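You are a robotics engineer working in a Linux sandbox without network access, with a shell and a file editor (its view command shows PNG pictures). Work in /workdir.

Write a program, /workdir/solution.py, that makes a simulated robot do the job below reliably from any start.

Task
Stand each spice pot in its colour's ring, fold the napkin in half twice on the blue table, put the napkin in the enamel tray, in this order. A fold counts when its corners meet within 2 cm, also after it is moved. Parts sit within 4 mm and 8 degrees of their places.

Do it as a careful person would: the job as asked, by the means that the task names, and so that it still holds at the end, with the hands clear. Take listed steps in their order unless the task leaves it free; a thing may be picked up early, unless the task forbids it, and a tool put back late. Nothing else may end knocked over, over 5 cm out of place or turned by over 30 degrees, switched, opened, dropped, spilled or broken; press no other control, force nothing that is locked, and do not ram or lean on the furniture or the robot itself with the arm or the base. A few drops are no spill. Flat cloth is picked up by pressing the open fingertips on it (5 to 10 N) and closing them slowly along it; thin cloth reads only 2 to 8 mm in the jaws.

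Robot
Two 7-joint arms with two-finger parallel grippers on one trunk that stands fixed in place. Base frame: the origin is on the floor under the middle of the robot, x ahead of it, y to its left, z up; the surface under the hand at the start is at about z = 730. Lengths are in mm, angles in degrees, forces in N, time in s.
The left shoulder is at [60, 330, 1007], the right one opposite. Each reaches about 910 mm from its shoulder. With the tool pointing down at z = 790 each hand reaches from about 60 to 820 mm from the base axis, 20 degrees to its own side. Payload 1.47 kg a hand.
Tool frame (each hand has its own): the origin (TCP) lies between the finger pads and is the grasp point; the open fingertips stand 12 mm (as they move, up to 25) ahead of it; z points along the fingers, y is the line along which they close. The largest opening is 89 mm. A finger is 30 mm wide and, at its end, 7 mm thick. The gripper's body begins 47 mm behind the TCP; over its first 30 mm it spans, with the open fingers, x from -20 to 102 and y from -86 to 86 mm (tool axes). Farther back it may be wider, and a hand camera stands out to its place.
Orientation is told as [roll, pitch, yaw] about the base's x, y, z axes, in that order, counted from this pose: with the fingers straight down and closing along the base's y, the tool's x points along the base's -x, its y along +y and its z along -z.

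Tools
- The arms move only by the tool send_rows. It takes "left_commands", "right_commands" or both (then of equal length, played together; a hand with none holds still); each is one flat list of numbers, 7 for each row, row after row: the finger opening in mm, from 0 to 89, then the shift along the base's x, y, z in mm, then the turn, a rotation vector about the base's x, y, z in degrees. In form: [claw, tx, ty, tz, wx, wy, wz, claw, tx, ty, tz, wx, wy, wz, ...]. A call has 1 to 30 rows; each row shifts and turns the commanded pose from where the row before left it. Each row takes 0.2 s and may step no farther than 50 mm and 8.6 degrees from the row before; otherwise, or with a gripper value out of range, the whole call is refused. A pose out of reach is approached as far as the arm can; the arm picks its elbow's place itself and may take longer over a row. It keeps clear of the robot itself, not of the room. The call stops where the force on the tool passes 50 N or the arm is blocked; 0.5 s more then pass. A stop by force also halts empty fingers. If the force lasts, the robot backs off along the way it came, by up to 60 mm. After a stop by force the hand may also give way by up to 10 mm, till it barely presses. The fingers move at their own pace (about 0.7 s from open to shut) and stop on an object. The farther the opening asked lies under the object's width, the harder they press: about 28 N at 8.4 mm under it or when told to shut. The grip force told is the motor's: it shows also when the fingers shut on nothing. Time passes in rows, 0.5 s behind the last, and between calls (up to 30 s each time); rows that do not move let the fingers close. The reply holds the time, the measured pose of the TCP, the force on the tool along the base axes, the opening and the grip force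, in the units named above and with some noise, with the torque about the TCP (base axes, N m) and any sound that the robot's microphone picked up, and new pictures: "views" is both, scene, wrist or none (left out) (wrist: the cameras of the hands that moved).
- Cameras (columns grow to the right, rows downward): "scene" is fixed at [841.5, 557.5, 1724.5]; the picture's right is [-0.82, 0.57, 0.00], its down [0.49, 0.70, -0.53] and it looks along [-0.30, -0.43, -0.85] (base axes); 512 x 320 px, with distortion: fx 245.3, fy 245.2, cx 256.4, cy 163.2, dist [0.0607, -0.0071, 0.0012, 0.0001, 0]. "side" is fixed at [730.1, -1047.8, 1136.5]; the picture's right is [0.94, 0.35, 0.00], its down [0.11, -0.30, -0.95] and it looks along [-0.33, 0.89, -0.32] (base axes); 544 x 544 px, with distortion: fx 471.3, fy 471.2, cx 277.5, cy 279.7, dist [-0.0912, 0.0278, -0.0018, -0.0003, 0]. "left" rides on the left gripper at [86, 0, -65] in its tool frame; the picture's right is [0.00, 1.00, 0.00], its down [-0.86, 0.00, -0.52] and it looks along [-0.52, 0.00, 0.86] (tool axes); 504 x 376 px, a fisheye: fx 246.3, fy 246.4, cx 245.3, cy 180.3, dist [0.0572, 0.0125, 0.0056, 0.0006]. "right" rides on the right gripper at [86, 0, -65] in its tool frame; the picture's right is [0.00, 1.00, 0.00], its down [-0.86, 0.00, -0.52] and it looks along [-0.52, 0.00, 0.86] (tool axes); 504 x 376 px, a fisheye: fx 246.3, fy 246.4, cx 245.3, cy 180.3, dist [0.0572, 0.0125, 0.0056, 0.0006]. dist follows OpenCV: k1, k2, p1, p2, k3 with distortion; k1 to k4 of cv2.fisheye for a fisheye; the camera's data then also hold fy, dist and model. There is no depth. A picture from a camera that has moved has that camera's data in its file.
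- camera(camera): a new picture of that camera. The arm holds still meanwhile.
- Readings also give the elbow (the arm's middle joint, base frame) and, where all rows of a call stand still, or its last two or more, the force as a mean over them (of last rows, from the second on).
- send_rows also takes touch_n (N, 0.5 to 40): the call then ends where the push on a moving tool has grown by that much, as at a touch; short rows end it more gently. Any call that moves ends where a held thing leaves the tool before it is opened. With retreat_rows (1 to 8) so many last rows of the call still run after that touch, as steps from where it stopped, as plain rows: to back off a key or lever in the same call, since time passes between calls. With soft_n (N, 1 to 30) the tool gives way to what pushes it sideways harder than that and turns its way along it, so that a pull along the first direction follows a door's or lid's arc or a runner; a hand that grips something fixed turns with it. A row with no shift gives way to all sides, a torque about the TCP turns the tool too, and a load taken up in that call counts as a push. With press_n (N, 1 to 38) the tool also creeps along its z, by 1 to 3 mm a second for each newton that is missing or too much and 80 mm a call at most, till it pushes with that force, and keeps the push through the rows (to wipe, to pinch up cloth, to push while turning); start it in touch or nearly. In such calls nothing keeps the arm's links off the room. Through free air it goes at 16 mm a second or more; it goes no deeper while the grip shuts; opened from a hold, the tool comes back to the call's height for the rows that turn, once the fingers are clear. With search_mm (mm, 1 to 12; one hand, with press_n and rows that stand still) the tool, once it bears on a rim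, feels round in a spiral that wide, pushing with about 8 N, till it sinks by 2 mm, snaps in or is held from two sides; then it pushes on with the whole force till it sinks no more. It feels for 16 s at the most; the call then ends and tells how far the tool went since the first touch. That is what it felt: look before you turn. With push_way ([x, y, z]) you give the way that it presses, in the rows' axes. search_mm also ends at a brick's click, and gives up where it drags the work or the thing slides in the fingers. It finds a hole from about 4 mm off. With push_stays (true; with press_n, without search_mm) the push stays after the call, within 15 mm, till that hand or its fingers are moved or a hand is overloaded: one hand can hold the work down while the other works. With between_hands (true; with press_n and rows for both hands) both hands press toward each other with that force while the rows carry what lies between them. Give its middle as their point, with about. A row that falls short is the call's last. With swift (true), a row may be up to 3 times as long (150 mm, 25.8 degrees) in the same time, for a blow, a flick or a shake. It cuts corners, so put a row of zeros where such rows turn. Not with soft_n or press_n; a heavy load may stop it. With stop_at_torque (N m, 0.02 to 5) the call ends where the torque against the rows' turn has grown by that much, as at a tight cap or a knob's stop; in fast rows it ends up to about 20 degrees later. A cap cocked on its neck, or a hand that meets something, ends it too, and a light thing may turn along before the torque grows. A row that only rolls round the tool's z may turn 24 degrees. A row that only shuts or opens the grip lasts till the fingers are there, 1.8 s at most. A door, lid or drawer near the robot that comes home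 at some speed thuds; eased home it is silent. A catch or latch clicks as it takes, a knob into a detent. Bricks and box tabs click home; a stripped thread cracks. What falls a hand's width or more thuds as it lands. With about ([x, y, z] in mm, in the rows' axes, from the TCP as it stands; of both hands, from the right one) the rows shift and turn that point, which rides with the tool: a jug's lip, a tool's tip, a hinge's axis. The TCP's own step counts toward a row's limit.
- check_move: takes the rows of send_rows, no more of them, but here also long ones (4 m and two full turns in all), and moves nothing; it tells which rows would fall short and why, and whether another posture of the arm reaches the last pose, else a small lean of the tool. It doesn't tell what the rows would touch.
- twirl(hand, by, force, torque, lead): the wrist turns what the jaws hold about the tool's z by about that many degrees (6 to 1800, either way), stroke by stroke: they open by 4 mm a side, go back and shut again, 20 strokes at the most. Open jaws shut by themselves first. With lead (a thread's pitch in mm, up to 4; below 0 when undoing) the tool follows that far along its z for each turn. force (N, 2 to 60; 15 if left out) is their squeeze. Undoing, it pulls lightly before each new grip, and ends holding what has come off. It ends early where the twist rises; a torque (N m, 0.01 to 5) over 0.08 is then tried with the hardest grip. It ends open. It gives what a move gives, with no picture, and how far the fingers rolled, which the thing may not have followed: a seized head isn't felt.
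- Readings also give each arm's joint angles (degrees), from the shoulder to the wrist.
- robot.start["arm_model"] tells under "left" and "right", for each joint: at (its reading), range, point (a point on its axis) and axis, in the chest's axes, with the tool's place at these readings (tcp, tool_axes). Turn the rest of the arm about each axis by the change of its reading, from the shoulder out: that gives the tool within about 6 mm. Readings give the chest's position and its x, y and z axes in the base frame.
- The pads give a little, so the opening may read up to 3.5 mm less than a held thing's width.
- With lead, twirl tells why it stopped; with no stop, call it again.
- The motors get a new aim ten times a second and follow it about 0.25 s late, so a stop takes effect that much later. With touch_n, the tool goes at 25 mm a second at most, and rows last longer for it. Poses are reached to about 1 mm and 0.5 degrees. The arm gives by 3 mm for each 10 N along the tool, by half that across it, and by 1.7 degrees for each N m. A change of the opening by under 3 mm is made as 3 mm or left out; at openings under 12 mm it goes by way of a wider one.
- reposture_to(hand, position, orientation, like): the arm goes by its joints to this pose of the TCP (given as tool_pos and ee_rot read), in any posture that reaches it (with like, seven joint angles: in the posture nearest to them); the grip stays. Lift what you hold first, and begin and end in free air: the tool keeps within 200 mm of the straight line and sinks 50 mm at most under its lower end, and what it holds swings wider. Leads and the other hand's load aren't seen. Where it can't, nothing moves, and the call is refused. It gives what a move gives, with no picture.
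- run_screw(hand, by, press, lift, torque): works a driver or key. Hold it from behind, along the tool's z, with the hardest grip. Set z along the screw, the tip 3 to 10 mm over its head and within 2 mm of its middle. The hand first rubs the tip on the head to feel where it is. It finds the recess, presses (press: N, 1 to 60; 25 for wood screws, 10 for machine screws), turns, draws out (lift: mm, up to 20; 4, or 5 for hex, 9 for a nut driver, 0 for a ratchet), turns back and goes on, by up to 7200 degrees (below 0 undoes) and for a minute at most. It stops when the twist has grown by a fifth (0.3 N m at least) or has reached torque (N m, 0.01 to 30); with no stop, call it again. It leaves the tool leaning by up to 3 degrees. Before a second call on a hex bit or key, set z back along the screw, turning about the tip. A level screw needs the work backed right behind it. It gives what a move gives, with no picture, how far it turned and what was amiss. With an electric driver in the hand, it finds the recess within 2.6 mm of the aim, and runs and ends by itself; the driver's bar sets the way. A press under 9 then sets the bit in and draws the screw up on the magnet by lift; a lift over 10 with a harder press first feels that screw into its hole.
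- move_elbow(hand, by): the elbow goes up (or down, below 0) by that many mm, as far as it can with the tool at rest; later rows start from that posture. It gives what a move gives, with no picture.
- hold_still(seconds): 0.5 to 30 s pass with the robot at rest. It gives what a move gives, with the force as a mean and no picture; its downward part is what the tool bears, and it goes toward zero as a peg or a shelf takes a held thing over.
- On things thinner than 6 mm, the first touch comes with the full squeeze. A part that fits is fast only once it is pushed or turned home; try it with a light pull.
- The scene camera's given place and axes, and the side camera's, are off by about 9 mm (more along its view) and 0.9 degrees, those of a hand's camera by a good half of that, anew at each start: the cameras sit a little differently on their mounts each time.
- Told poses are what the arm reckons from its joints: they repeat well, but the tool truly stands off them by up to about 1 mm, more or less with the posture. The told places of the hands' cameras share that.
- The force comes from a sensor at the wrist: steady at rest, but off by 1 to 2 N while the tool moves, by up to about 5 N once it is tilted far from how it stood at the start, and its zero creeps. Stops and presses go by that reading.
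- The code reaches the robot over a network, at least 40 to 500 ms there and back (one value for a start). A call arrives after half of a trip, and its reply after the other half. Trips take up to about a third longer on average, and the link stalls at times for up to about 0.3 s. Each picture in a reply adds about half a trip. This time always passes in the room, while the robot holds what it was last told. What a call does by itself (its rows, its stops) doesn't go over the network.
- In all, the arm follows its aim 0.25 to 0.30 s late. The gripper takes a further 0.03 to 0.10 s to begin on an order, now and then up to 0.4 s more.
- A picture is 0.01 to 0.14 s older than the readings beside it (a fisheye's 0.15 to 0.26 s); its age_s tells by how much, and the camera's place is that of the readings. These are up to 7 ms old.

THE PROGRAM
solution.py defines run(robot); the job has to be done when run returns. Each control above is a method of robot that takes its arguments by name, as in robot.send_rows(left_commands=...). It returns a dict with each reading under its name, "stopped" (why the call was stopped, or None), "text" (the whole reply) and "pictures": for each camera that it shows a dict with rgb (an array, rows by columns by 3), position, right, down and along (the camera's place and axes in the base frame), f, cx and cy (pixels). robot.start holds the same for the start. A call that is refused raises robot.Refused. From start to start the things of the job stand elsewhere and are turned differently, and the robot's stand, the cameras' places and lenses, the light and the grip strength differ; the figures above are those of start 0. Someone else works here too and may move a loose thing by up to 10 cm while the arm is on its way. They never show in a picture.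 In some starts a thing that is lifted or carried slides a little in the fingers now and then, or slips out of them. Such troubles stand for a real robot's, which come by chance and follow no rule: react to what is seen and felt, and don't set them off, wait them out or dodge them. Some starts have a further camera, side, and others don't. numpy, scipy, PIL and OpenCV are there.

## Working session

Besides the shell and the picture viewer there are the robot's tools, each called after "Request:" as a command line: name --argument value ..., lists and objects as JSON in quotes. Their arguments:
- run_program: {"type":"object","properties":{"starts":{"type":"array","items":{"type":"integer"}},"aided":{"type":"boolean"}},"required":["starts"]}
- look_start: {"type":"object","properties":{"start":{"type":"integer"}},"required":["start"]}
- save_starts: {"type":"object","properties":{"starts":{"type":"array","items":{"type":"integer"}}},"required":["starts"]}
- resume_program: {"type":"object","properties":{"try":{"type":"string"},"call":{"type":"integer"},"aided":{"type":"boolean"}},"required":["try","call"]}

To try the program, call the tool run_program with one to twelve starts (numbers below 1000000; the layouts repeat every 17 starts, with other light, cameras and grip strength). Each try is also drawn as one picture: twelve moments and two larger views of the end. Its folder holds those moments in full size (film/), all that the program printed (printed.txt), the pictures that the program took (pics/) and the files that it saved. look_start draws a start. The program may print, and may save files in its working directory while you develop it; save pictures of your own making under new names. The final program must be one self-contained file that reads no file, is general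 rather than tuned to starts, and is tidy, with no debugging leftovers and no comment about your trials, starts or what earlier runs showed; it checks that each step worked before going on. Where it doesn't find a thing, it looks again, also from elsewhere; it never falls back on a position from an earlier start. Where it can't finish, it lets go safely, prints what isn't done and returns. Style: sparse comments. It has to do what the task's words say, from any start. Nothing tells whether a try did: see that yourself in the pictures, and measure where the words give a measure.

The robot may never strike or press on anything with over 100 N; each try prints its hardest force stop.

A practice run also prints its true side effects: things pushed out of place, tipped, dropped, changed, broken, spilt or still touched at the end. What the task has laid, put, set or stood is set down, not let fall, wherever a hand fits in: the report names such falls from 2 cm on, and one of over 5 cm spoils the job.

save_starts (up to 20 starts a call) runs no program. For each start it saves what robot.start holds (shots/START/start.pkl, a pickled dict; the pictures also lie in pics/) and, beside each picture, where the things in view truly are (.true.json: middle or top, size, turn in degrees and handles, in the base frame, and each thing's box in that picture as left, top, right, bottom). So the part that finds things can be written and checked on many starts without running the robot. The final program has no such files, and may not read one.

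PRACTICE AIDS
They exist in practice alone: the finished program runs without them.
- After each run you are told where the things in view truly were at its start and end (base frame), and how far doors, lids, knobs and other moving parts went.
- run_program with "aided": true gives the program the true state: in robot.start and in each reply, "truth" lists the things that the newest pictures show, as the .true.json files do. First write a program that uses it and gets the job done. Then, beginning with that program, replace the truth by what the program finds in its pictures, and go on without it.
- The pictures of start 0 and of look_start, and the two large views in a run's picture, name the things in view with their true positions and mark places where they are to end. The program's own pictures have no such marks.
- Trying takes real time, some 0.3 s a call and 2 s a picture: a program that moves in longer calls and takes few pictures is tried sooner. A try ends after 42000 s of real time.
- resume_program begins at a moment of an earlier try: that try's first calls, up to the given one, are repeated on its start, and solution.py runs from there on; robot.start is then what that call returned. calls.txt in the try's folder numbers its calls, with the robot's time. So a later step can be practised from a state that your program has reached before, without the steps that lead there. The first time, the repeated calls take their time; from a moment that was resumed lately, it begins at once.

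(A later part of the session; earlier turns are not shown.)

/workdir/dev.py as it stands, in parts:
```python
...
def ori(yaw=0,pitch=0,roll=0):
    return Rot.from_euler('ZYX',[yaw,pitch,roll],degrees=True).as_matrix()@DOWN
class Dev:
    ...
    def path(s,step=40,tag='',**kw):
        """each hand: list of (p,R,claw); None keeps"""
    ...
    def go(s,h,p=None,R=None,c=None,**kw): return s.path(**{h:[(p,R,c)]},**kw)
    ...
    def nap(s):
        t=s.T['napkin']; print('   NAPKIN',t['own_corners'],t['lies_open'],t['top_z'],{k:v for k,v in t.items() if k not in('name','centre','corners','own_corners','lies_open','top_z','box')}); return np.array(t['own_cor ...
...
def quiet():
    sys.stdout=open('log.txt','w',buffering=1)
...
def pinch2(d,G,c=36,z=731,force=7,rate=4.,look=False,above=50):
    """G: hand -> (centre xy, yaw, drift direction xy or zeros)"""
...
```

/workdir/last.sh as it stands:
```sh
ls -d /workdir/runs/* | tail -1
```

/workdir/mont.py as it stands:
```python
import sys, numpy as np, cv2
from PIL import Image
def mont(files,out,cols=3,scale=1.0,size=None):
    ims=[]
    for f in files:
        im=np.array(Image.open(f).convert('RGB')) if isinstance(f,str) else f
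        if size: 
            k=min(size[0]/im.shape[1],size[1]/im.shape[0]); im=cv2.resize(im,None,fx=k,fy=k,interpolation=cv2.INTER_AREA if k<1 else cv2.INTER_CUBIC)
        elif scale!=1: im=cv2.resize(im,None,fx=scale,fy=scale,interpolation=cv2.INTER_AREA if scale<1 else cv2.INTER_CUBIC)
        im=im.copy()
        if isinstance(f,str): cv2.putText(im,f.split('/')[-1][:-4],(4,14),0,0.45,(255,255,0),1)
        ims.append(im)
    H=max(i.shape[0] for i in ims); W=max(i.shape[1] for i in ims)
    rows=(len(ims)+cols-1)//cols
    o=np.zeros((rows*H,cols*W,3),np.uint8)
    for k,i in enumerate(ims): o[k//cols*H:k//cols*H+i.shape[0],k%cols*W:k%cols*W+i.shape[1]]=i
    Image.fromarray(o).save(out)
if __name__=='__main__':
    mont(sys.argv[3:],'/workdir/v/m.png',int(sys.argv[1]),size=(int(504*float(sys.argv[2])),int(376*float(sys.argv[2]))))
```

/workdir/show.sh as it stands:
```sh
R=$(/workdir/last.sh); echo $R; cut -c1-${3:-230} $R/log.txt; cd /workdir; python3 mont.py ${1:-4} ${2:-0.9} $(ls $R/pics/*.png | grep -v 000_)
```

Request:
resume_program --try "011_start5" --call 68 --aided true

```text
start 5: the program ran to its end; ended at 165 s after 7 calls; force stops 0; side effects: none; picture: runs/012_start5/film.png
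truly, at the start (base frame, mm): spice stand middle [548.0, -306.0, 743.0], turned -89.0 degrees; salt pot middle [447.0, -472.0, 758.0], turned 93.0 degrees; pepper pot middle [526.0, -462.0, 758.0], turned -37.0 degrees; chilli pot middle [431.0, -278.0, 758.0], turned -115.0 degrees; turmeric pot middle [618.0, -467.0, 758.0], turned 65.0 degrees; coriander pot middle [743.0, -465.0, 758.0], turned -32.0 degrees; cumin pot middle [463.0, -546.0, 758.0], turned -77.0 degrees; ginger pot middle [567.0, -519.0, 758.0], turned -179.0 degrees; cloves pot middle [350.0, -302.0, 758.0], turned 116.0 degrees; napkin middle [679.0, 411.0, 749.0], its own corners [[565.0, 458.0, 735.0], [634.0, 261.0, 735.0], [787.0, 335.0, 735.0], [718.0, 545.0, 735.0]], 39% lying open; blue table top [640.0, 45.0, 730.0], turned -90.0 degrees; linen tray top [681.0, 411.0, 734.0], turned -64.0 degrees; folded teal t-shirt middle [778.0, -262.0, 761.0], turned -89.0 degrees; folded teal t-shirt middle [789.0, -269.0, 740.0], turned -91.0 degrees
truly, at the end (base frame, mm): spice stand middle [548.0, -306.0, 743.0], turned -89.0 degrees; salt pot middle [447.0, -472.0, 758.0], turned 93.0 degrees; pepper pot middle [526.0, -462.0, 758.0], turned -37.0 degrees; chilli pot middle [431.0, -278.0, 758.0], turned -115.0 degrees; turmeric pot middle [618.0, -467.0, 758.0], turned 65.0 degrees; coriander pot middle [743.0, -465.0, 758.0], turned -32.0 degrees; cumin pot middle [463.0, -546.0, 758.0], turned -77.0 degrees; ginger pot middle [567.0, -519.0, 758.0], turned -179.0 degrees; cloves pot middle [350.0, -302.0, 758.0], turned 116.0 degrees; napkin middle [482.0, -8.0, 734.0], its own corners [[529.0, 163.0, 740.0], [472.0, -142.0, 732.0], [535.0, -170.0, 731.0], [526.0, 144.0, 731.0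]], 44% lying open; blue table top [640.0, 45.0, 730.0], turned -90.0 degrees; linen tray top [681.0, 411.0, 734.0], turned -64.0 degrees; yellow t-shirt middle [730.0, 53.0, 763.0], its own corners (two of the hem, then the upper outer ends) [[677.0, -26.0, 732.0], [657.0, 149.0, 735.0], [725.0, 120.0, 731.0], [733.0, 31.0, 731.0]], the middle of its top edge [747.0, 117.0, 732.0], 18% lying open; folded teal t-shirt middle [778.0, -262.0, 761.0], turned -89.0 degrees; folded teal t-shirt middle [789.0, -269.0, 740.0], turned -91.0 degrees; enamel tray middle [681.0, 411.0, 742.0], turned -64.0 degrees
```

```bash
cd /workdir; ./show.sh 4 0.9
```

```text
/workdir/runs/012_start5
   NAPKIN [[232.0, 209.0, 731.0], [215.0, -117.0, 731.0], [513.0, -170.0, 731.0], [533.0, 143.0, 731.0]] 0.95 746.0 {}
 (4.5s) t 152.7  | l [254.0, 186.6, 758.9] y-95.9 F[-0.4, 0.1, -0.1] gap 29.7 g0.1 | r [240.9, -101.2, 758.9] y84.1 F[-0.1, -0.1, 0.2] gap 29.7 g0.1
press (3.9s) t 153.9  | l [255.1, 185.5, 755.9] y-95.8 F[-1.9, 1.8, 10.6] gap 30.4 g1.1 | r [242.3, -99.3, 756.4] y84.1 F[-1.4, -3.0, 13.7] gap 29.9 g1.2
pinch (8.4s) t 155.9  | l [266.8, 183.9, 755.7] y-95.7 F[-2.0, 1.0, 10.1] gap 1.5 g28.5 | r [253.3, -100.7, 756.1] y84.4 F[-0.7, -0.4, 4.7] gap 2.0 g27.9
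   NAPKIN [[259.0, 209.0, 730.0], [228.0, -100.0, 731.0], [513.0, -170.0, 731.0], [532.0, 143.0, 731.0]] 0.89 746.0 {}
 (14.6s) t 159.3  | l [532.5, 137.7, 765.6] y-95.7 F[-0.3, -0.5, 0.5] gap 1.5 g28.0 | r [505.2, -150.3, 766.1] y84.2 F[-0.1, 0.3, 1.2] gap 2.0 g27.7
   NAPKIN [[535.0, 164.0, 734.0], [484.0, -146.0, 732.0], [536.0, -169.0, 731.0], [527.0, 144.0, 730.0]] 0.43 756.0 {}
 (4.4s) t 160.8  | l [532.4, 137.3, 765.7] y-95.7 F[-0.3, 0.0, -0.4] gap 43.6 g0.2 | r [504.7, -150.3, 765.7] y84.2 F[0.1, -0.2, 0.1] gap 43.6 g0.0
   NAPKIN [[529.0, 163.0, 740.0], [472.0, -142.0, 732.0], [535.0, -170.0, 731.0], [526.0, 144.0, 731.0]] 0.44 755.0 {}
 (1.4s) t 162.4  | l [552.5, 136.8, 826.1] y-95.8 F[-0.3, 0.1, -0.7] gap 43.6 g0.0 | r [524.7, -150.1, 826.2] y84.2 F[0.1, -0.4, 0.0] gap 43.6 g0.0
   NAPKIN [[529.0, 163.0, 740.0], [472.0, -142.0, 732.0], [535.0, -170.0, 731.0], [526.0, 144.0, 731.0]] 0.44 755.0 {}
 (2.5s) t 164.8  | l [449.9, 130.4, 979.5] y-90.2 F[-0.4, 0.1, -0.6] gap 43.6 g0.1 | r [450.2, -130.5, 979.6] y89.7 F[0.3, 0.1, 0.2] gap 43.6 g0.0
   NAPKIN [[529.0, 163.0, 740.0], [472.0, -142.0, 732.0], [535.0, -170.0, 731.0], [526.0, 144.0, 731.0]] 0.44 755.0 {}
```

View /workdir/v/m.png

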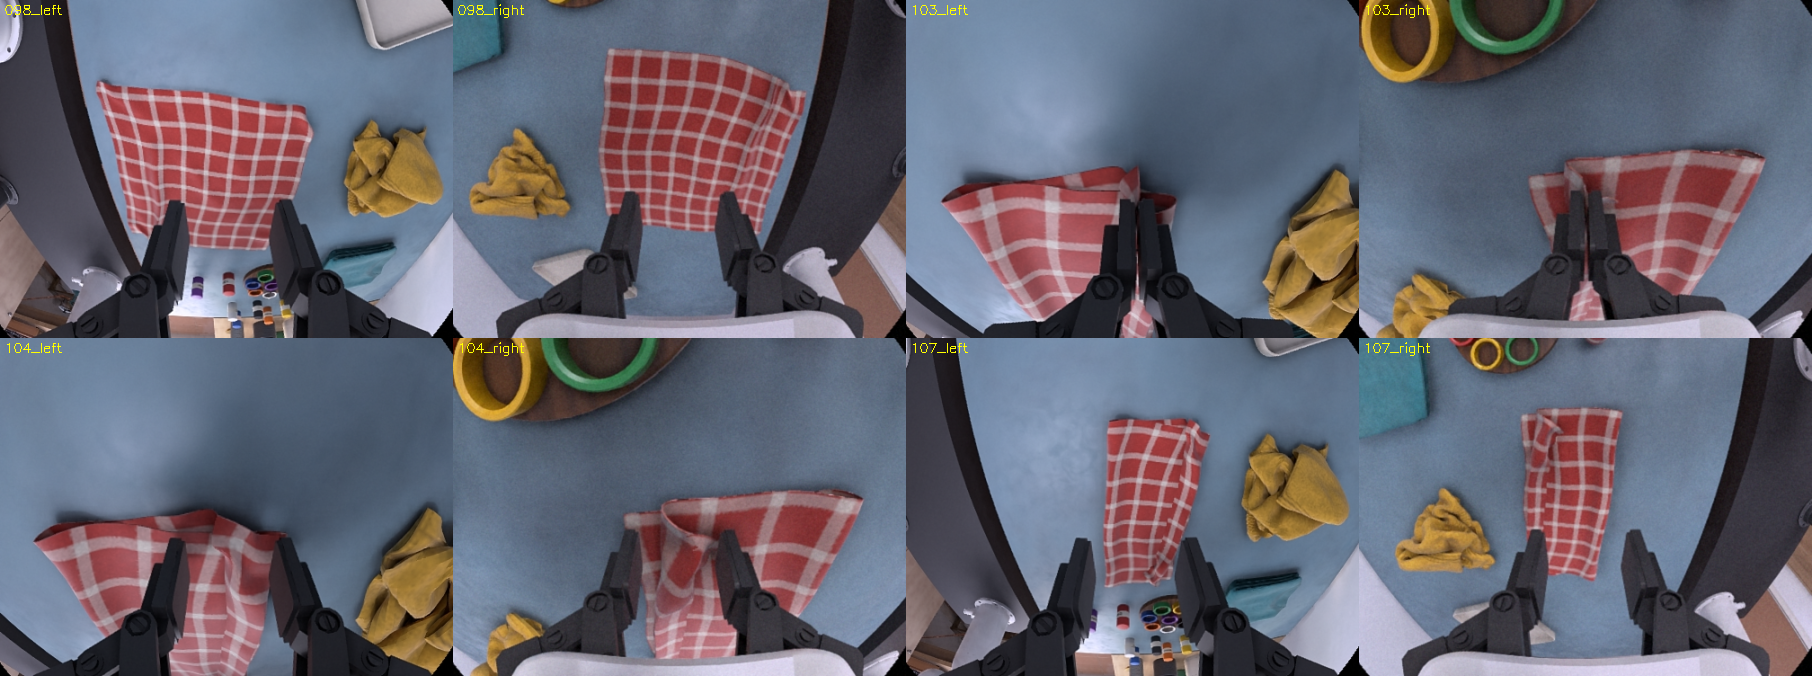

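```bash
cd /workdir; cat > solution.py <<'E'
import sys; sys.path.insert(0,'/workdir')
from dev import *
def run(robot):
    quiet(); d=Dev(robot); C=d.nap()[:,:2]
    d.go('right',[400,-380,980]); d.go('left',[450,100,950],ori(180))
    pinch2(d,{'left':([460,-5],175,[0,0])},c=40,rate=6,look=True); d.nap()
    d.go('left',[460,-5,830],views='wrist'); d.nap()
    d.go('left',[460,-5,980],views='wrist'); d.nap()
    d.go('right',[460,-300,880],ori(90,0),views='wrist');
E
```

```text
(no output)
```

Request:
resume_program --try "012_start5" --call 75 --aided true

```text
start 5: the program ran to its end; ended at 187 s after 8 calls; force stops 0; side effects: napkin is still touched; picture: runs/013_start5/film.png
truly, at the start (base frame, mm): spice stand middle [548.0, -306.0, 743.0], turned -89.0 degrees; salt pot middle [447.0, -472.0, 758.0], turned 93.0 degrees; pepper pot middle [526.0, -462.0, 758.0], turned -37.0 degrees; chilli pot middle [431.0, -278.0, 758.0], turned -115.0 degrees; turmeric pot middle [618.0, -467.0, 758.0], turned 65.0 degrees; coriander pot middle [743.0, -465.0, 758.0], turned -32.0 degrees; cumin pot middle [463.0, -546.0, 758.0], turned -77.0 degrees; ginger pot middle [567.0, -519.0, 758.0], turned -179.0 degrees; cloves pot middle [350.0, -302.0, 758.0], turned 116.0 degrees; napkin middle [679.0, 411.0, 749.0], its own corners [[565.0, 458.0, 735.0], [634.0, 261.0, 735.0], [787.0, 335.0, 735.0], [718.0, 545.0, 735.0]], 39% lying open; blue table top [640.0, 45.0, 730.0], turned -90.0 degrees; linen tray top [681.0, 411.0, 734.0], turned -64.0 degrees; folded teal t-shirt middle [778.0, -262.0, 761.0], turned -89.0 degrees; folded teal t-shirt middle [789.0, -269.0, 740.0], turned -91.0 degrees
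truly, at the end (base frame, mm): spice stand middle [548.0, -306.0, 743.0], turned -89.0 degrees; salt pot middle [447.0, -472.0, 758.0], turned 93.0 degrees; pepper pot middle [526.0, -462.0, 758.0], turned -37.0 degrees; chilli pot middle [431.0, -278.0, 758.0], turned -115.0 degrees; turmeric pot middle [618.0, -467.0, 758.0], turned 65.0 degrees; coriander pot middle [743.0, -465.0, 758.0], turned -32.0 degrees; cumin pot middle [463.0, -546.0, 758.0], turned -77.0 degrees; ginger pot middle [567.0, -519.0, 758.0], turned -179.0 degrees; cloves pot middle [350.0, -302.0, 758.0], turned 116.0 degrees; napkin middle [458.0, -3.0, 861.0], its own corners [[510.0, 24.0, 792.0], [473.0, -49.0, 815.0], [403.0, 9.0, 738.0], [433.0, 67.0, 763.0]], 14% lying open; blue table top [640.0, 45.0, 730.0], turned -90.0 degrees; linen tray top [681.0, 411.0, 734.0], turned -64.0 degrees; folded teal t-shirt middle [778.0, -262.0, 761.0], turned -89.0 degrees; yellow t-shirt middle [730.0, 53.0, 763.0], its own corners (two of the hem, then the upper outer ends) [[677.0, -26.0, 732.0], [657.0, 149.0, 735.0], [725.0, 120.0, 731.0], [733.0, 31.0, 731.0]], the middle of its top edge [747.0, 117.0, 732.0], 18% lying open; folded teal t-shirt middle [789.0, -269.0, 740.0], turned -91.0 degrees; inner sleeve middle [470.0, -665.0, 767.0], turned 0.0 degrees
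```

```bash
cd /workdir; ./show.sh 4 0.9
```

```text
/workdir/runs/013_start5
   NAPKIN [[529.0, 163.0, 740.0], [472.0, -142.0, 732.0], [535.0, -170.0, 731.0], [526.0, 144.0, 731.0]] 0.44 755.0 {}
 (1.7s) t 167.7  | r [400.1, -380.0, 979.5] y89.7 F[0.1, 0.0, 0.2] gap 43.6 g0.2
 (1.9s) t 170.8  | l [449.7, 100.3, 950.5] y180.0 F[-0.2, 0.2, -0.5] gap 43.6 g0.1
 (2.0s) t 172.8  | l [460.9, -5.0, 759.5] y175.6 F[-0.5, 0.3, -0.4] gap 39.6 g0.1
press (5.1s) t 174.0  | l [461.3, -6.1, 755.1] y175.1 F[-2.4, 1.4, 9.1] gap 39.6 g1.3
pinch (31.1s) t 182.3  | l [462.0, -5.7, 755.7] y175.4 F[0.4, 0.8, 6.1] gap 2.4 g3.2
   NAPKIN [[522.0, 151.0, 737.0], [468.0, -125.0, 740.0], [527.0, -170.0, 731.0], [522.0, 135.0, 731.0]] 0.4 758.0 {}
 (5.1s) t 183.3  | l [457.5, -3.6, 825.4] y175.3 F[-0.4, -0.2, -0.7] gap 2.0 g2.8
   NAPKIN [[520.0, 130.0, 739.0], [468.0, -100.0, 734.0], [520.0, -163.0, 731.0], [515.0, 122.0, 731.0]] 0.37 816.0 {}
 (6.9s) t 184.8  | l [460.7, -5.0, 980.2] y175.4 F[-0.4, -0.1, -1.0] gap 2.0 g2.9
   NAPKIN [[510.0, 24.0, 792.0], [472.0, -47.0, 815.0], [419.0, -8.0, 736.0], [423.0, 70.0, 765.0]] 0.14 971.0 {}
 (8.8s) t 187.0  | r [459.5, -300.6, 880.0] y90.1 F[0.2, 0.1, 0.2] gap 43.6 g0.1
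```

View /workdir/v/m.png

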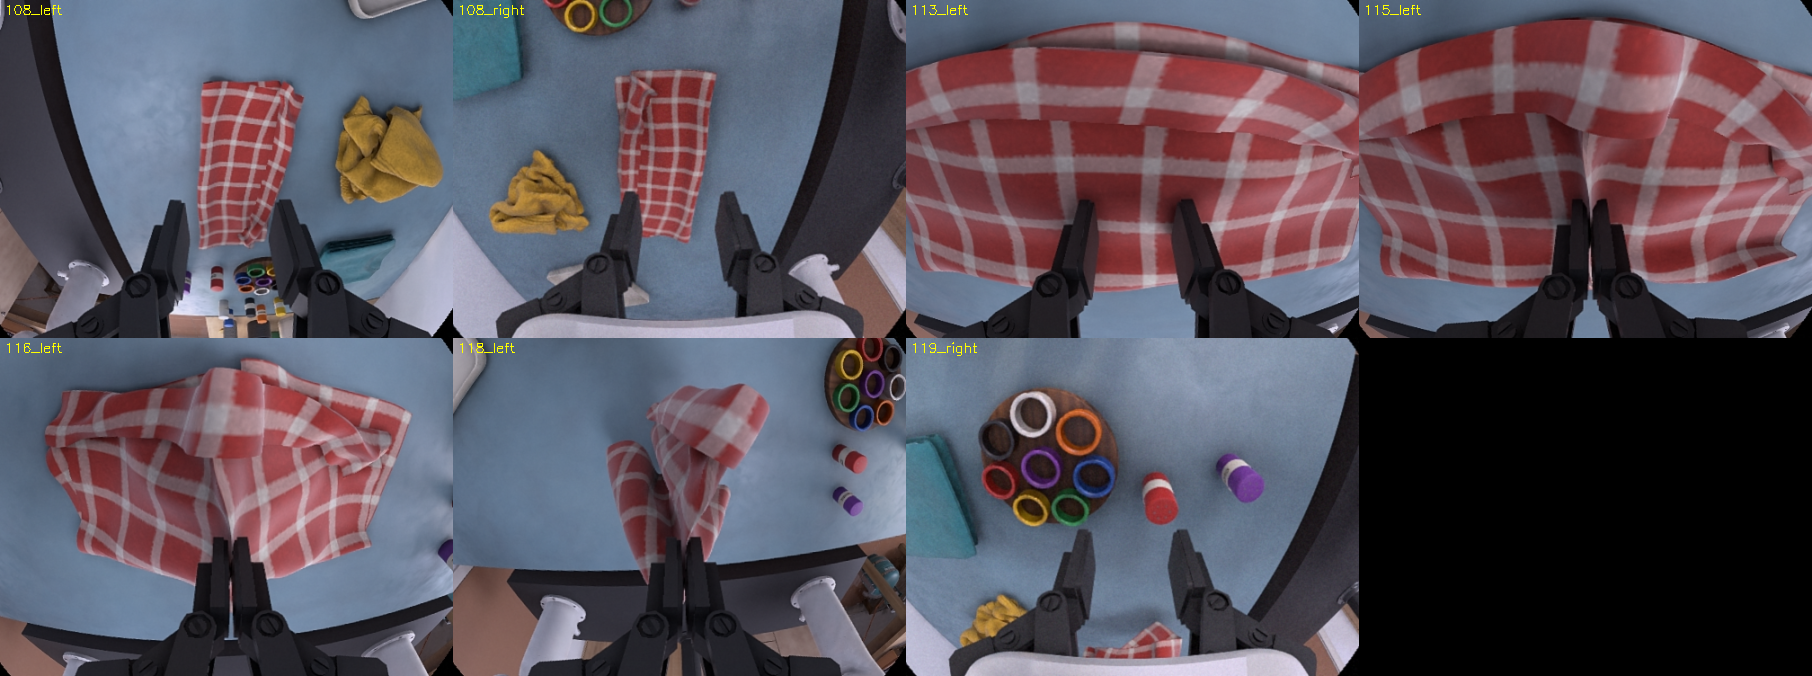

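```bash
cd /workdir && ls && cat dev.py && cat solution.py && cat cam.py truth.py show.sh
```

```text
__pycache__
cam.py
dev.py
dump.py
dump2.py
kin.py
last.sh
map.py
mont.py
orth.py
pics
runs
shots
show.sh
solution.py
start0
t1.py
t2.py
truth.py
v
import numpy as np, pickle, os, time, sys
from scipy.spatial.transform import Rotation as Rot
np.set_printoptions(precision=1,suppress=True,linewidth=200)
DOWN=np.diag([-1.,1,-1])
def ori(yaw=0,pitch=0,roll=0):
    return Rot.from_euler('ZYX',[yaw,pitch,roll],degrees=True).as_matrix()@DOWN
class Dev:
    def __init__(s,robot):
        s.robot=robot; s.r=robot.start; s.T={}; s.take(robot.start)
        s.claw={h:(0 if s.r[h+'_finger_gap']<12 else round(s.r[h+'_finger_gap'])) for h in('left','right')}
        s.n=0
    def take(s,r):
        if 'left_tool_pos' in r: s.r=r
        for t in r.get('truth',[]): s.T[t['name']]=t
        return r
    def pose(s,h):
        r=s.r; return np.array(r[h+'_tool_pos']),Rot.from_euler('xyz',r[h+'_ee_rot'],degrees=True).as_matrix()@DOWN
    def log(s,hands,tag=''):
        r=s.r
        print(tag,'t',r['t'],(r['stopped'] or '')[:75],*[f"| {h[0]} {r[h+'_tool_pos']} y{r[h+'_ee_rot'][2]} F{r[h+'_contact_force']} gap {r[h+'_finger_gap']} g{r[h+'_gripper_force']}" for h in hands])
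        for l in r['text'].split('\n'):
            if not l.startswith(('stopped in','t:','left_','right_','chest','left joints','right joints')): print('     >',l[:300])
    def rows(s,tag='',**kw):
        hands=[h for h in('left','right') if h in kw]
        for h in hands:
            a=np.array(kw.pop(h),float).reshape(-1,7); s.claw[h]=a[-1,0]; kw[h+'_commands']=a.ravel().tolist()
        t=time.time(); s.take(s.robot.send_rows(**kw)); s.log(hands,f'{tag} ({time.time()-t:.1f}s)')
        return s.r
    def path(s,step=40,tag='',**kw):
        """each hand: list of (p,R,claw); None keeps"""
        hands=[h for h in('left','right') if h in kw]; W={h:kw.pop(h) for h in hands}
        cur={h:(*s.pose(h),s.claw[h]) for h in hands}; out={h:[] for h in hands}
        for i in range(len(W[hands[0]])):
            n=1;D={}
            for h in hands:
                w=list(W[h][i])+[None]*3; p0,R0,c0=cur[h]
                p=p0 if w[0] is None else np.array(w[0],float); R=R0 if w[1] is None else w[1]; c=c0 if w[2] is None else w[2]
                d=p-p0; v=Rot.from_matrix(R@R0.T).as_rotvec(degrees=True); D[h]=(d,v,c); cur[h]=(p,R,c)
                n=max(n,int(np.ceil(np.linalg.norm(d)/step)),int(np.ceil(np.linalg.norm(v)/8)))
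            for h,(d,v,c) in D.items(): out[h]+=[[c,*(d/n),*(v/n)]]*n
        N=len(out[hands[0]]); views=kw.pop('views',None)
        for i in range(0,N,30):
            k=dict(kw)
            if views and i+30>=N: k['views']=views
            r=s.rows(tag=tag,**{h:out[h][i:i+30] for h in hands},**k)
            if r['stopped']: break
        return r
    def go(s,h,p=None,R=None,c=None,**kw): return s.path(**{h:[(p,R,c)]},**kw)
    def cam(s,c):
        r=s.robot.camera(camera=c); s.take(r); return r['pictures'][c]
    def nap(s):
        t=s.T['napkin']; print('   NAPKIN',t['own_corners'],t['lies_open'],t['top_z'],{k:v for k,v in t.items() if k not in('name','centre','corners','own_corners','lies_open','top_z','box')}); return np.array(t['own_corners'])
    def tip(s,c): return float(np.interp(c,[0,20,40,60,89],[25,26,24.8,21.7,12.5]))
    def pinch(s,h,p,yaw,c=30,z=734,force=7,above=60,rate=4.,look=False):
        R=ori(yaw); p=np.array([p[0],p[1],z+s.tip(c)])
        s.path(**{h:[(p+[0,0,above],R,c),(p+[0,0,5],R,c)]})
        s.rows(**{h:[[c,0,0,0,0,0,0]]*3},press_n=force,tag='press',**({'views':'wrist'} if look else {}))
        s.rows(**{h:[[k,0,0,0,0,0,0] for k in list(np.arange(c-rate,0,-rate))+[0,0]]},press_n=force,tag='pinch')
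def quiet():
    sys.stdout=open('log.txt','w',buffering=1)
def yaw_of(v): return float(np.degrees(np.arctan2(v[1],v[0])))
def unit(v): v=np.array(v,float); return v/np.linalg.norm(v)
def pinch2(d,G,c=36,z=731,force=7,rate=4.,look=False,above=50):
    """G: hand -> (centre xy, yaw, drift direction xy or zeros)"""
    W={}
    for h,(p,yaw,u) in G.items():
        R=ori(yaw); p=np.array([p[0],p[1],z+d.tip(c)]); W[h]=[(p+[0,0,above],R,c),(p+[0,0,3],R,c)]
    d.path(**W)
    d.rows(**{h:[[c,0,0,0,0,0,0]]*3 for h in G},press_n=force,tag='press',**({'views':'wrist'} if look else {}))
    ks=list(np.arange(c-rate,0,-rate))
    d.rows(**{h:[[k,u[0]*rate/2,u[1]*rate/2,0,0,0,0] for k in ks]+[[0,0,0,0,0,0,0]]*2 for h,(p,yaw,u) in G.items()},press_n=force,tag='pinch',**({'views':'wrist'} if look else {}))
def both(d,pts,w=125,y=40,yaw=0,**kw): return d.path(left=[([x,y+w,z],ori(yaw)) for x,z in pts],right=[([x,y-w,z],ori(yaw)) for x,z in pts],**kw)
def half(d): return float(np.linalg.norm(d.pose('left')[0]-d.pose('right')[0])/2)
def stretch(d,n=25):
    d.rows(left=[[0,0,4,0,0,0,0]]*n,right=[[0,0,-4,0,0,0,0]]*n,touch_n=1.5,tag='stretch'); print('   span',2*half(d)); return half(d)-2
def both(d,pts,w=125,y=40,yaw=270,**kw): return d.path(left=[([x,y+w,z],ori(yaw)) for x,z in pts],right=[([x,y-w,z],ori(-yaw)) for x,z in pts],**kw)
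def arc(a,b,hgt,n=10,z0=758,z1=762):
    out=[]
    for t in np.linspace(0,1,n+1)[1:]:
        s=(1-np.cos(np.pi*t))/2; p=np.array(a[:2])*(1-s)+np.array(b[:2])*s
        out.append([p[0],p[1],z0+(z1-z0)*s+hgt*np.sin(np.pi*t)])
    return out
import sys; sys.path.insert(0,'/workdir')
from dev import *
def run(robot):
    quiet(); d=Dev(robot); C=d.nap()[:,:2]
    d.go('right',[400,-380,980]); d.go('left',[450,100,950],ori(180))
    pinch2(d,{'left':([460,-5],175,[0,0])},c=40,rate=6,look=True); d.nap()
    d.go('left',[460,-5,830],views='wrist'); d.nap()
    d.go('left',[460,-5,980],views='wrist'); d.nap()
    d.go('right',[460,-300,880],ori(90,0),views='wrist');
import numpy as np, cv2
def project(pic, P):
    P=np.asarray(P,float); d=P-np.asarray(pic['position'],float)
    x,y,z=d@np.asarray(pic['right']),d@np.asarray(pic['down']),d@np.asarray(pic['along'])
    k=pic['dist']
    if pic['model']=='fisheye':
        r=np.hypot(x,y)+1e-9; t=np.arctan2(r,z); t2=t*t
        td=t*(1+t2*(k[0]+t2*(k[1]+t2*(k[2]+t2*k[3]))))
        u,v=td*x/r,td*y/r
    else:
        z=np.maximum(z,1e-3); a,b=x/z,y/z; r2=a*a+b*b
        g=1+r2*(k[0]+r2*(k[1]+r2*k[4]))
        u=a*g+2*k[2]*a*b+k[3]*(r2+2*a*a); v=b*g+k[2]*(r2+2*b*b)+2*k[3]*a*b
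    return np.stack([pic['f']*u+pic['cx'],pic['fy']*v+pic['cy']],-1)
def ortho(pic,x0,x1,y0,y1,z,res=1.0):
    xs=np.arange(x1,x0,-res); ys=np.arange(y1,y0,-res)
    X,Y=np.meshgrid(xs,ys,indexing='ij')
    uv=project(pic,np.stack([X,Y,np.full_like(X,z)],-1)).astype(np.float32)
    return cv2.remap(pic['rgb'],uv[...,0],uv[...,1],cv2.INTER_CUBIC)
import json
from PIL import Image
def loadpic(f):
    f=f[:-4] if f.endswith('.png') else f
    p=json.load(open(f+'.json')); p['rgb']=np.array(Image.open(f+'.png').convert('RGB'))
    for k in('position','right','down','along','dist'): p[k]=np.array(p[k],float)
    return p
import json,pickle,glob
def load(s):
    d=pickle.load(open(f'shots/{s}/start.pkl','rb'))
    th={}
    for f in glob.glob(f'shots/{s}/pics/*.true.json'):
        for t in json.load(open(f))['things']: th[t['name']]=t
    return d,th
R=$(/workdir/last.sh); echo $R; cut -c1-${3:-230} $R/log.txt; cd /workdir; python3 mont.py ${1:-4} ${2:-0.9} $(ls $R/pics/*.png | grep -v 000_)
```

```bash
cd /workdir && cat kin.py mont.py orth.py last.sh; ls runs; ls runs/013_start5; cat runs/013_start5/calls.txt | tail -20; cat shots/5/pics/*scene.true.json | head -c 3500
```

```text
import numpy as np
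from scipy.spatial.transform import Rotation as Rot
class Kin:
    def __init__(s,m,chest):
        s.at=np.radians(m['at']); s.rng=np.radians(m['range']); s.pt=np.array(m['point'])+chest; s.ax=np.array(m['axis']); s.ax/=np.linalg.norm(s.ax,axis=1)[:,None]
        s.tcp=np.array(m['tcp'])+chest; s.R=np.array(m['tool_axes']).T
    def fk(s,q):
        R=np.eye(3); t=np.zeros(3); P=[];A=[]
        for i in range(7):
            P.append(R@s.pt[i]+t); A.append(R@s.ax[i])
            Q=Rot.from_rotvec(A[-1]*(q[i]-s.at[i])).as_matrix()
            t=Q@(t-P[-1])+P[-1]; R=Q@R
        return R@s.tcp+t,R@s.R,np.array(P),np.array(A)
    def ik(s,p,R,q,it=60):
        q=q.copy()
        for _ in range(it):
            x,Rx,P,A=s.fk(q)
            e=np.r_[p-x,200*Rot.from_matrix(R@Rx.T).as_rotvec()]
            if np.linalg.norm(e)<0.3: break
            J=np.vstack([np.cross(A,x-P).T,200*A.T])
            dq=J.T@np.linalg.solve(J@J.T+100*np.eye(6),e); dq*=min(1,0.3/np.abs(dq).max())
            q=np.clip(q+dq,s.rng[:,0],s.rng[:,1])
        return q,np.linalg.norm(e)
import sys, numpy as np, cv2
from PIL import Image
def mont(files,out,cols=3,scale=1.0,size=None):
    ims=[]
    for f in files:
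        im=np.array(Image.open(f).convert('RGB')) if isinstance(f,str) else f
        if size: 
            k=min(size[0]/im.shape[1],size[1]/im.shape[0]); im=cv2.resize(im,None,fx=k,fy=k,interpolation=cv2.INTER_AREA if k<1 else cv2.INTER_CUBIC)
        elif scale!=1: im=cv2.resize(im,None,fx=scale,fy=scale,interpolation=cv2.INTER_AREA if scale<1 else cv2.INTER_CUBIC)
        im=im.copy()
        if isinstance(f,str): cv2.putText(im,f.split('/')[-1][:-4],(4,14),0,0.45,(255,255,0),1)
        ims.append(im)
    H=max(i.shape[0] for i in ims); W=max(i.shape[1] for i in ims)
    rows=(len(ims)+cols-1)//cols
    o=np.zeros((rows*H,cols*W,3),np.uint8)
    for k,i in enumerate(ims): o[k//cols*H:k//cols*H+i.shape[0],k%cols*W:k%cols*W+i.shape[1]]=i
    Image.fromarray(o).save(out)
if __name__=='__main__':
    mont(sys.argv[3:],'/workdir/v/m.png',int(sys.argv[1]),size=(int(504*float(sys.argv[2])),int(376*float(sys.argv[2]))))
import sys; from cam import *; from mont import mont
x,y,r=map(float,sys.argv[1:4]); res=2*r/480
ims=[]
for f in sys.argv[4:]:
    im=ortho(loadpic(f),x-r,x+r,y-r,y+r,731,res)
    for k in range(0,480,int(round(50/res))): cv2.line(im,(k,0),(k,8),(0,0,0),1); cv2.line(im,(0,k),(8,k),(0,0,0),1)
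    cv2.putText(im,f.split('/')[-1][:-4],(10,25),0,0.5,(255,255,0),1); ims.append(im)
mont(ims,'/workdir/v/m.png',min(4,len(ims)))
ls -d /workdir/runs/* | tail -1
002_start1
003_start5
004_start5
005_start5
006_start5
007_start5
008_start5
009_start5
010_start5
011_start5
012_start5
013_start5
calls.txt
film
film.png
log.txt
pics
printed.txt
solution.py
64 139.6 s camera
65 144.1 s send_rows
66 145.5 s send_rows
67 146.7 s send_rows
68 149.3 s send_rows
69 152.7 s send_rows
70 153.9 s send_rows
71 155.9 s send_rows
72 159.3 s send_rows
73 160.8 s send_rows
74 162.4 s send_rows
75 164.8 s send_rows
76 167.7 s send_rows
77 170.8 s send_rows
78 172.8 s send_rows
79 174.0 s send_rows
80 182.3 s send_rows
81 183.3 s send_rows
82 184.8 s send_rows
83 187.0 s send_rows
{"time_s": 0.0, "things": [{"name": "spice stand", "centre": [548.0, -306.0, 743.0], "size": [154.0, 154.0, 26.0], "yaw": -89.0, "tilt": 0, "foot_top_z": [730.0, 756.0], "box": [181, 99, 212, 125]}, {"name": "salt pot", "centre": [447.0, -472.0, 758.0], "size": [30.0, 30.0, 56.0], "yaw": 93.0, "tilt": 0, "foot_top_z": [730.0, 786.0], "box": [188, 77, 196, 88]}, {"name": "pepper pot", "centre": [526.0, -462.0, 758.0], "size": [30.0, 30.0, 56.0], "yaw": -37.0, "tilt": 0, "foot_top_z": [730.0, 786.0], "box": [177, 86, 185, 97]}, {"name": "chilli pot", "centre": [431.0, -278.0, 758.0], "size": [30.0, 30.0, 56.0], "yaw": -115.0, "tilt": 0, "foot_top_z": [730.0, 786.0], "box": [214, 95, 221, 106]}, {"name": "turmeric pot", "centre": [618.0, -467.0, 758.0], "size": [30.0, 30.0, 56.0], "yaw": 65.0, "tilt": 0, "foot_top_z": [730.0, 786.0], "box": [162, 94, 171, 105]}, {"name": "coriander pot", "centre": [743.0, -465.0, 758.0], "size": [30.0, 30.0, 56.0], "yaw": -32.0, "tilt": 0, "foot_top_z": [730.0, 786.0], "box": [140,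 106, 150, 119]}, {"name": "cumin pot", "centre": [463.0, -546.0, 758.0], "size": [30.0, 30.0, 56.0], "yaw": -77.0, "tilt": 0, "foot_top_z": [730.0, 786.0], "box": [177, 72, 185, 83]}, {"name": "ginger pot", "centre": [567.0, -519.0, 758.0], "size": [30.0, 30.0, 56.0], "yaw": -179.0, "tilt": 0, "foot_top_z": [730.0, 786.0], "box": [164, 84, 172, 95]}, {"name": "cloves pot", "centre": [350.0, -302.0, 758.0], "size": [30.0, 30.0, 56.0], "yaw": 116.0, "tilt": 0, "foot_top_z": [730.0, 786.0], "box": [223, 84, 229, 96]}, {"name": "napkin", "centre": [679.0, 411.0, 749.0], "corners": [[718.0, 545.0, 735.0], [549.0, 447.0, 744.0], [634.0, 261.0, 735.0], [800.0, 366.0, 735.0]], "top_z": 786.0, "own_corners": [[565.0, 458.0, 735.0], [634.0, 261.0, 735.0], [787.0, 335.0, 735.0], [718.0, 545.0, 735.0]], "lies_open": 0.39, "box": [250, 196, 312, 261]}, {"name": "blue table", "top": [640.0, 45.0, 730.0], "size": [1280.0, 860.0], "yaw": -90.0}, {"name": "linen tray", "top": [681.0, 411.0, 734.0], "size": [230.0, 230.0], "yaw": -64.0}, {"name": "folded teal t-shirt", "centre": [778.0, -262.0, 761.0], "size": [189.0, 229.0, 21.0], "yaw": -89.0, "tilt": 0, "foot_top_z": [751.0, 772.0], "box": [136, 118, 191, 163]}, {"name": "folded teal t-shirt", "centre": [789.0, -269.0, 740.0], "size": [189.0, 229.0, 21.0], "yaw": -91.0, "tilt": 0, "foot_top_z": [728.0, 752.0], "box": [136, 140, 190, 166]}]}
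```

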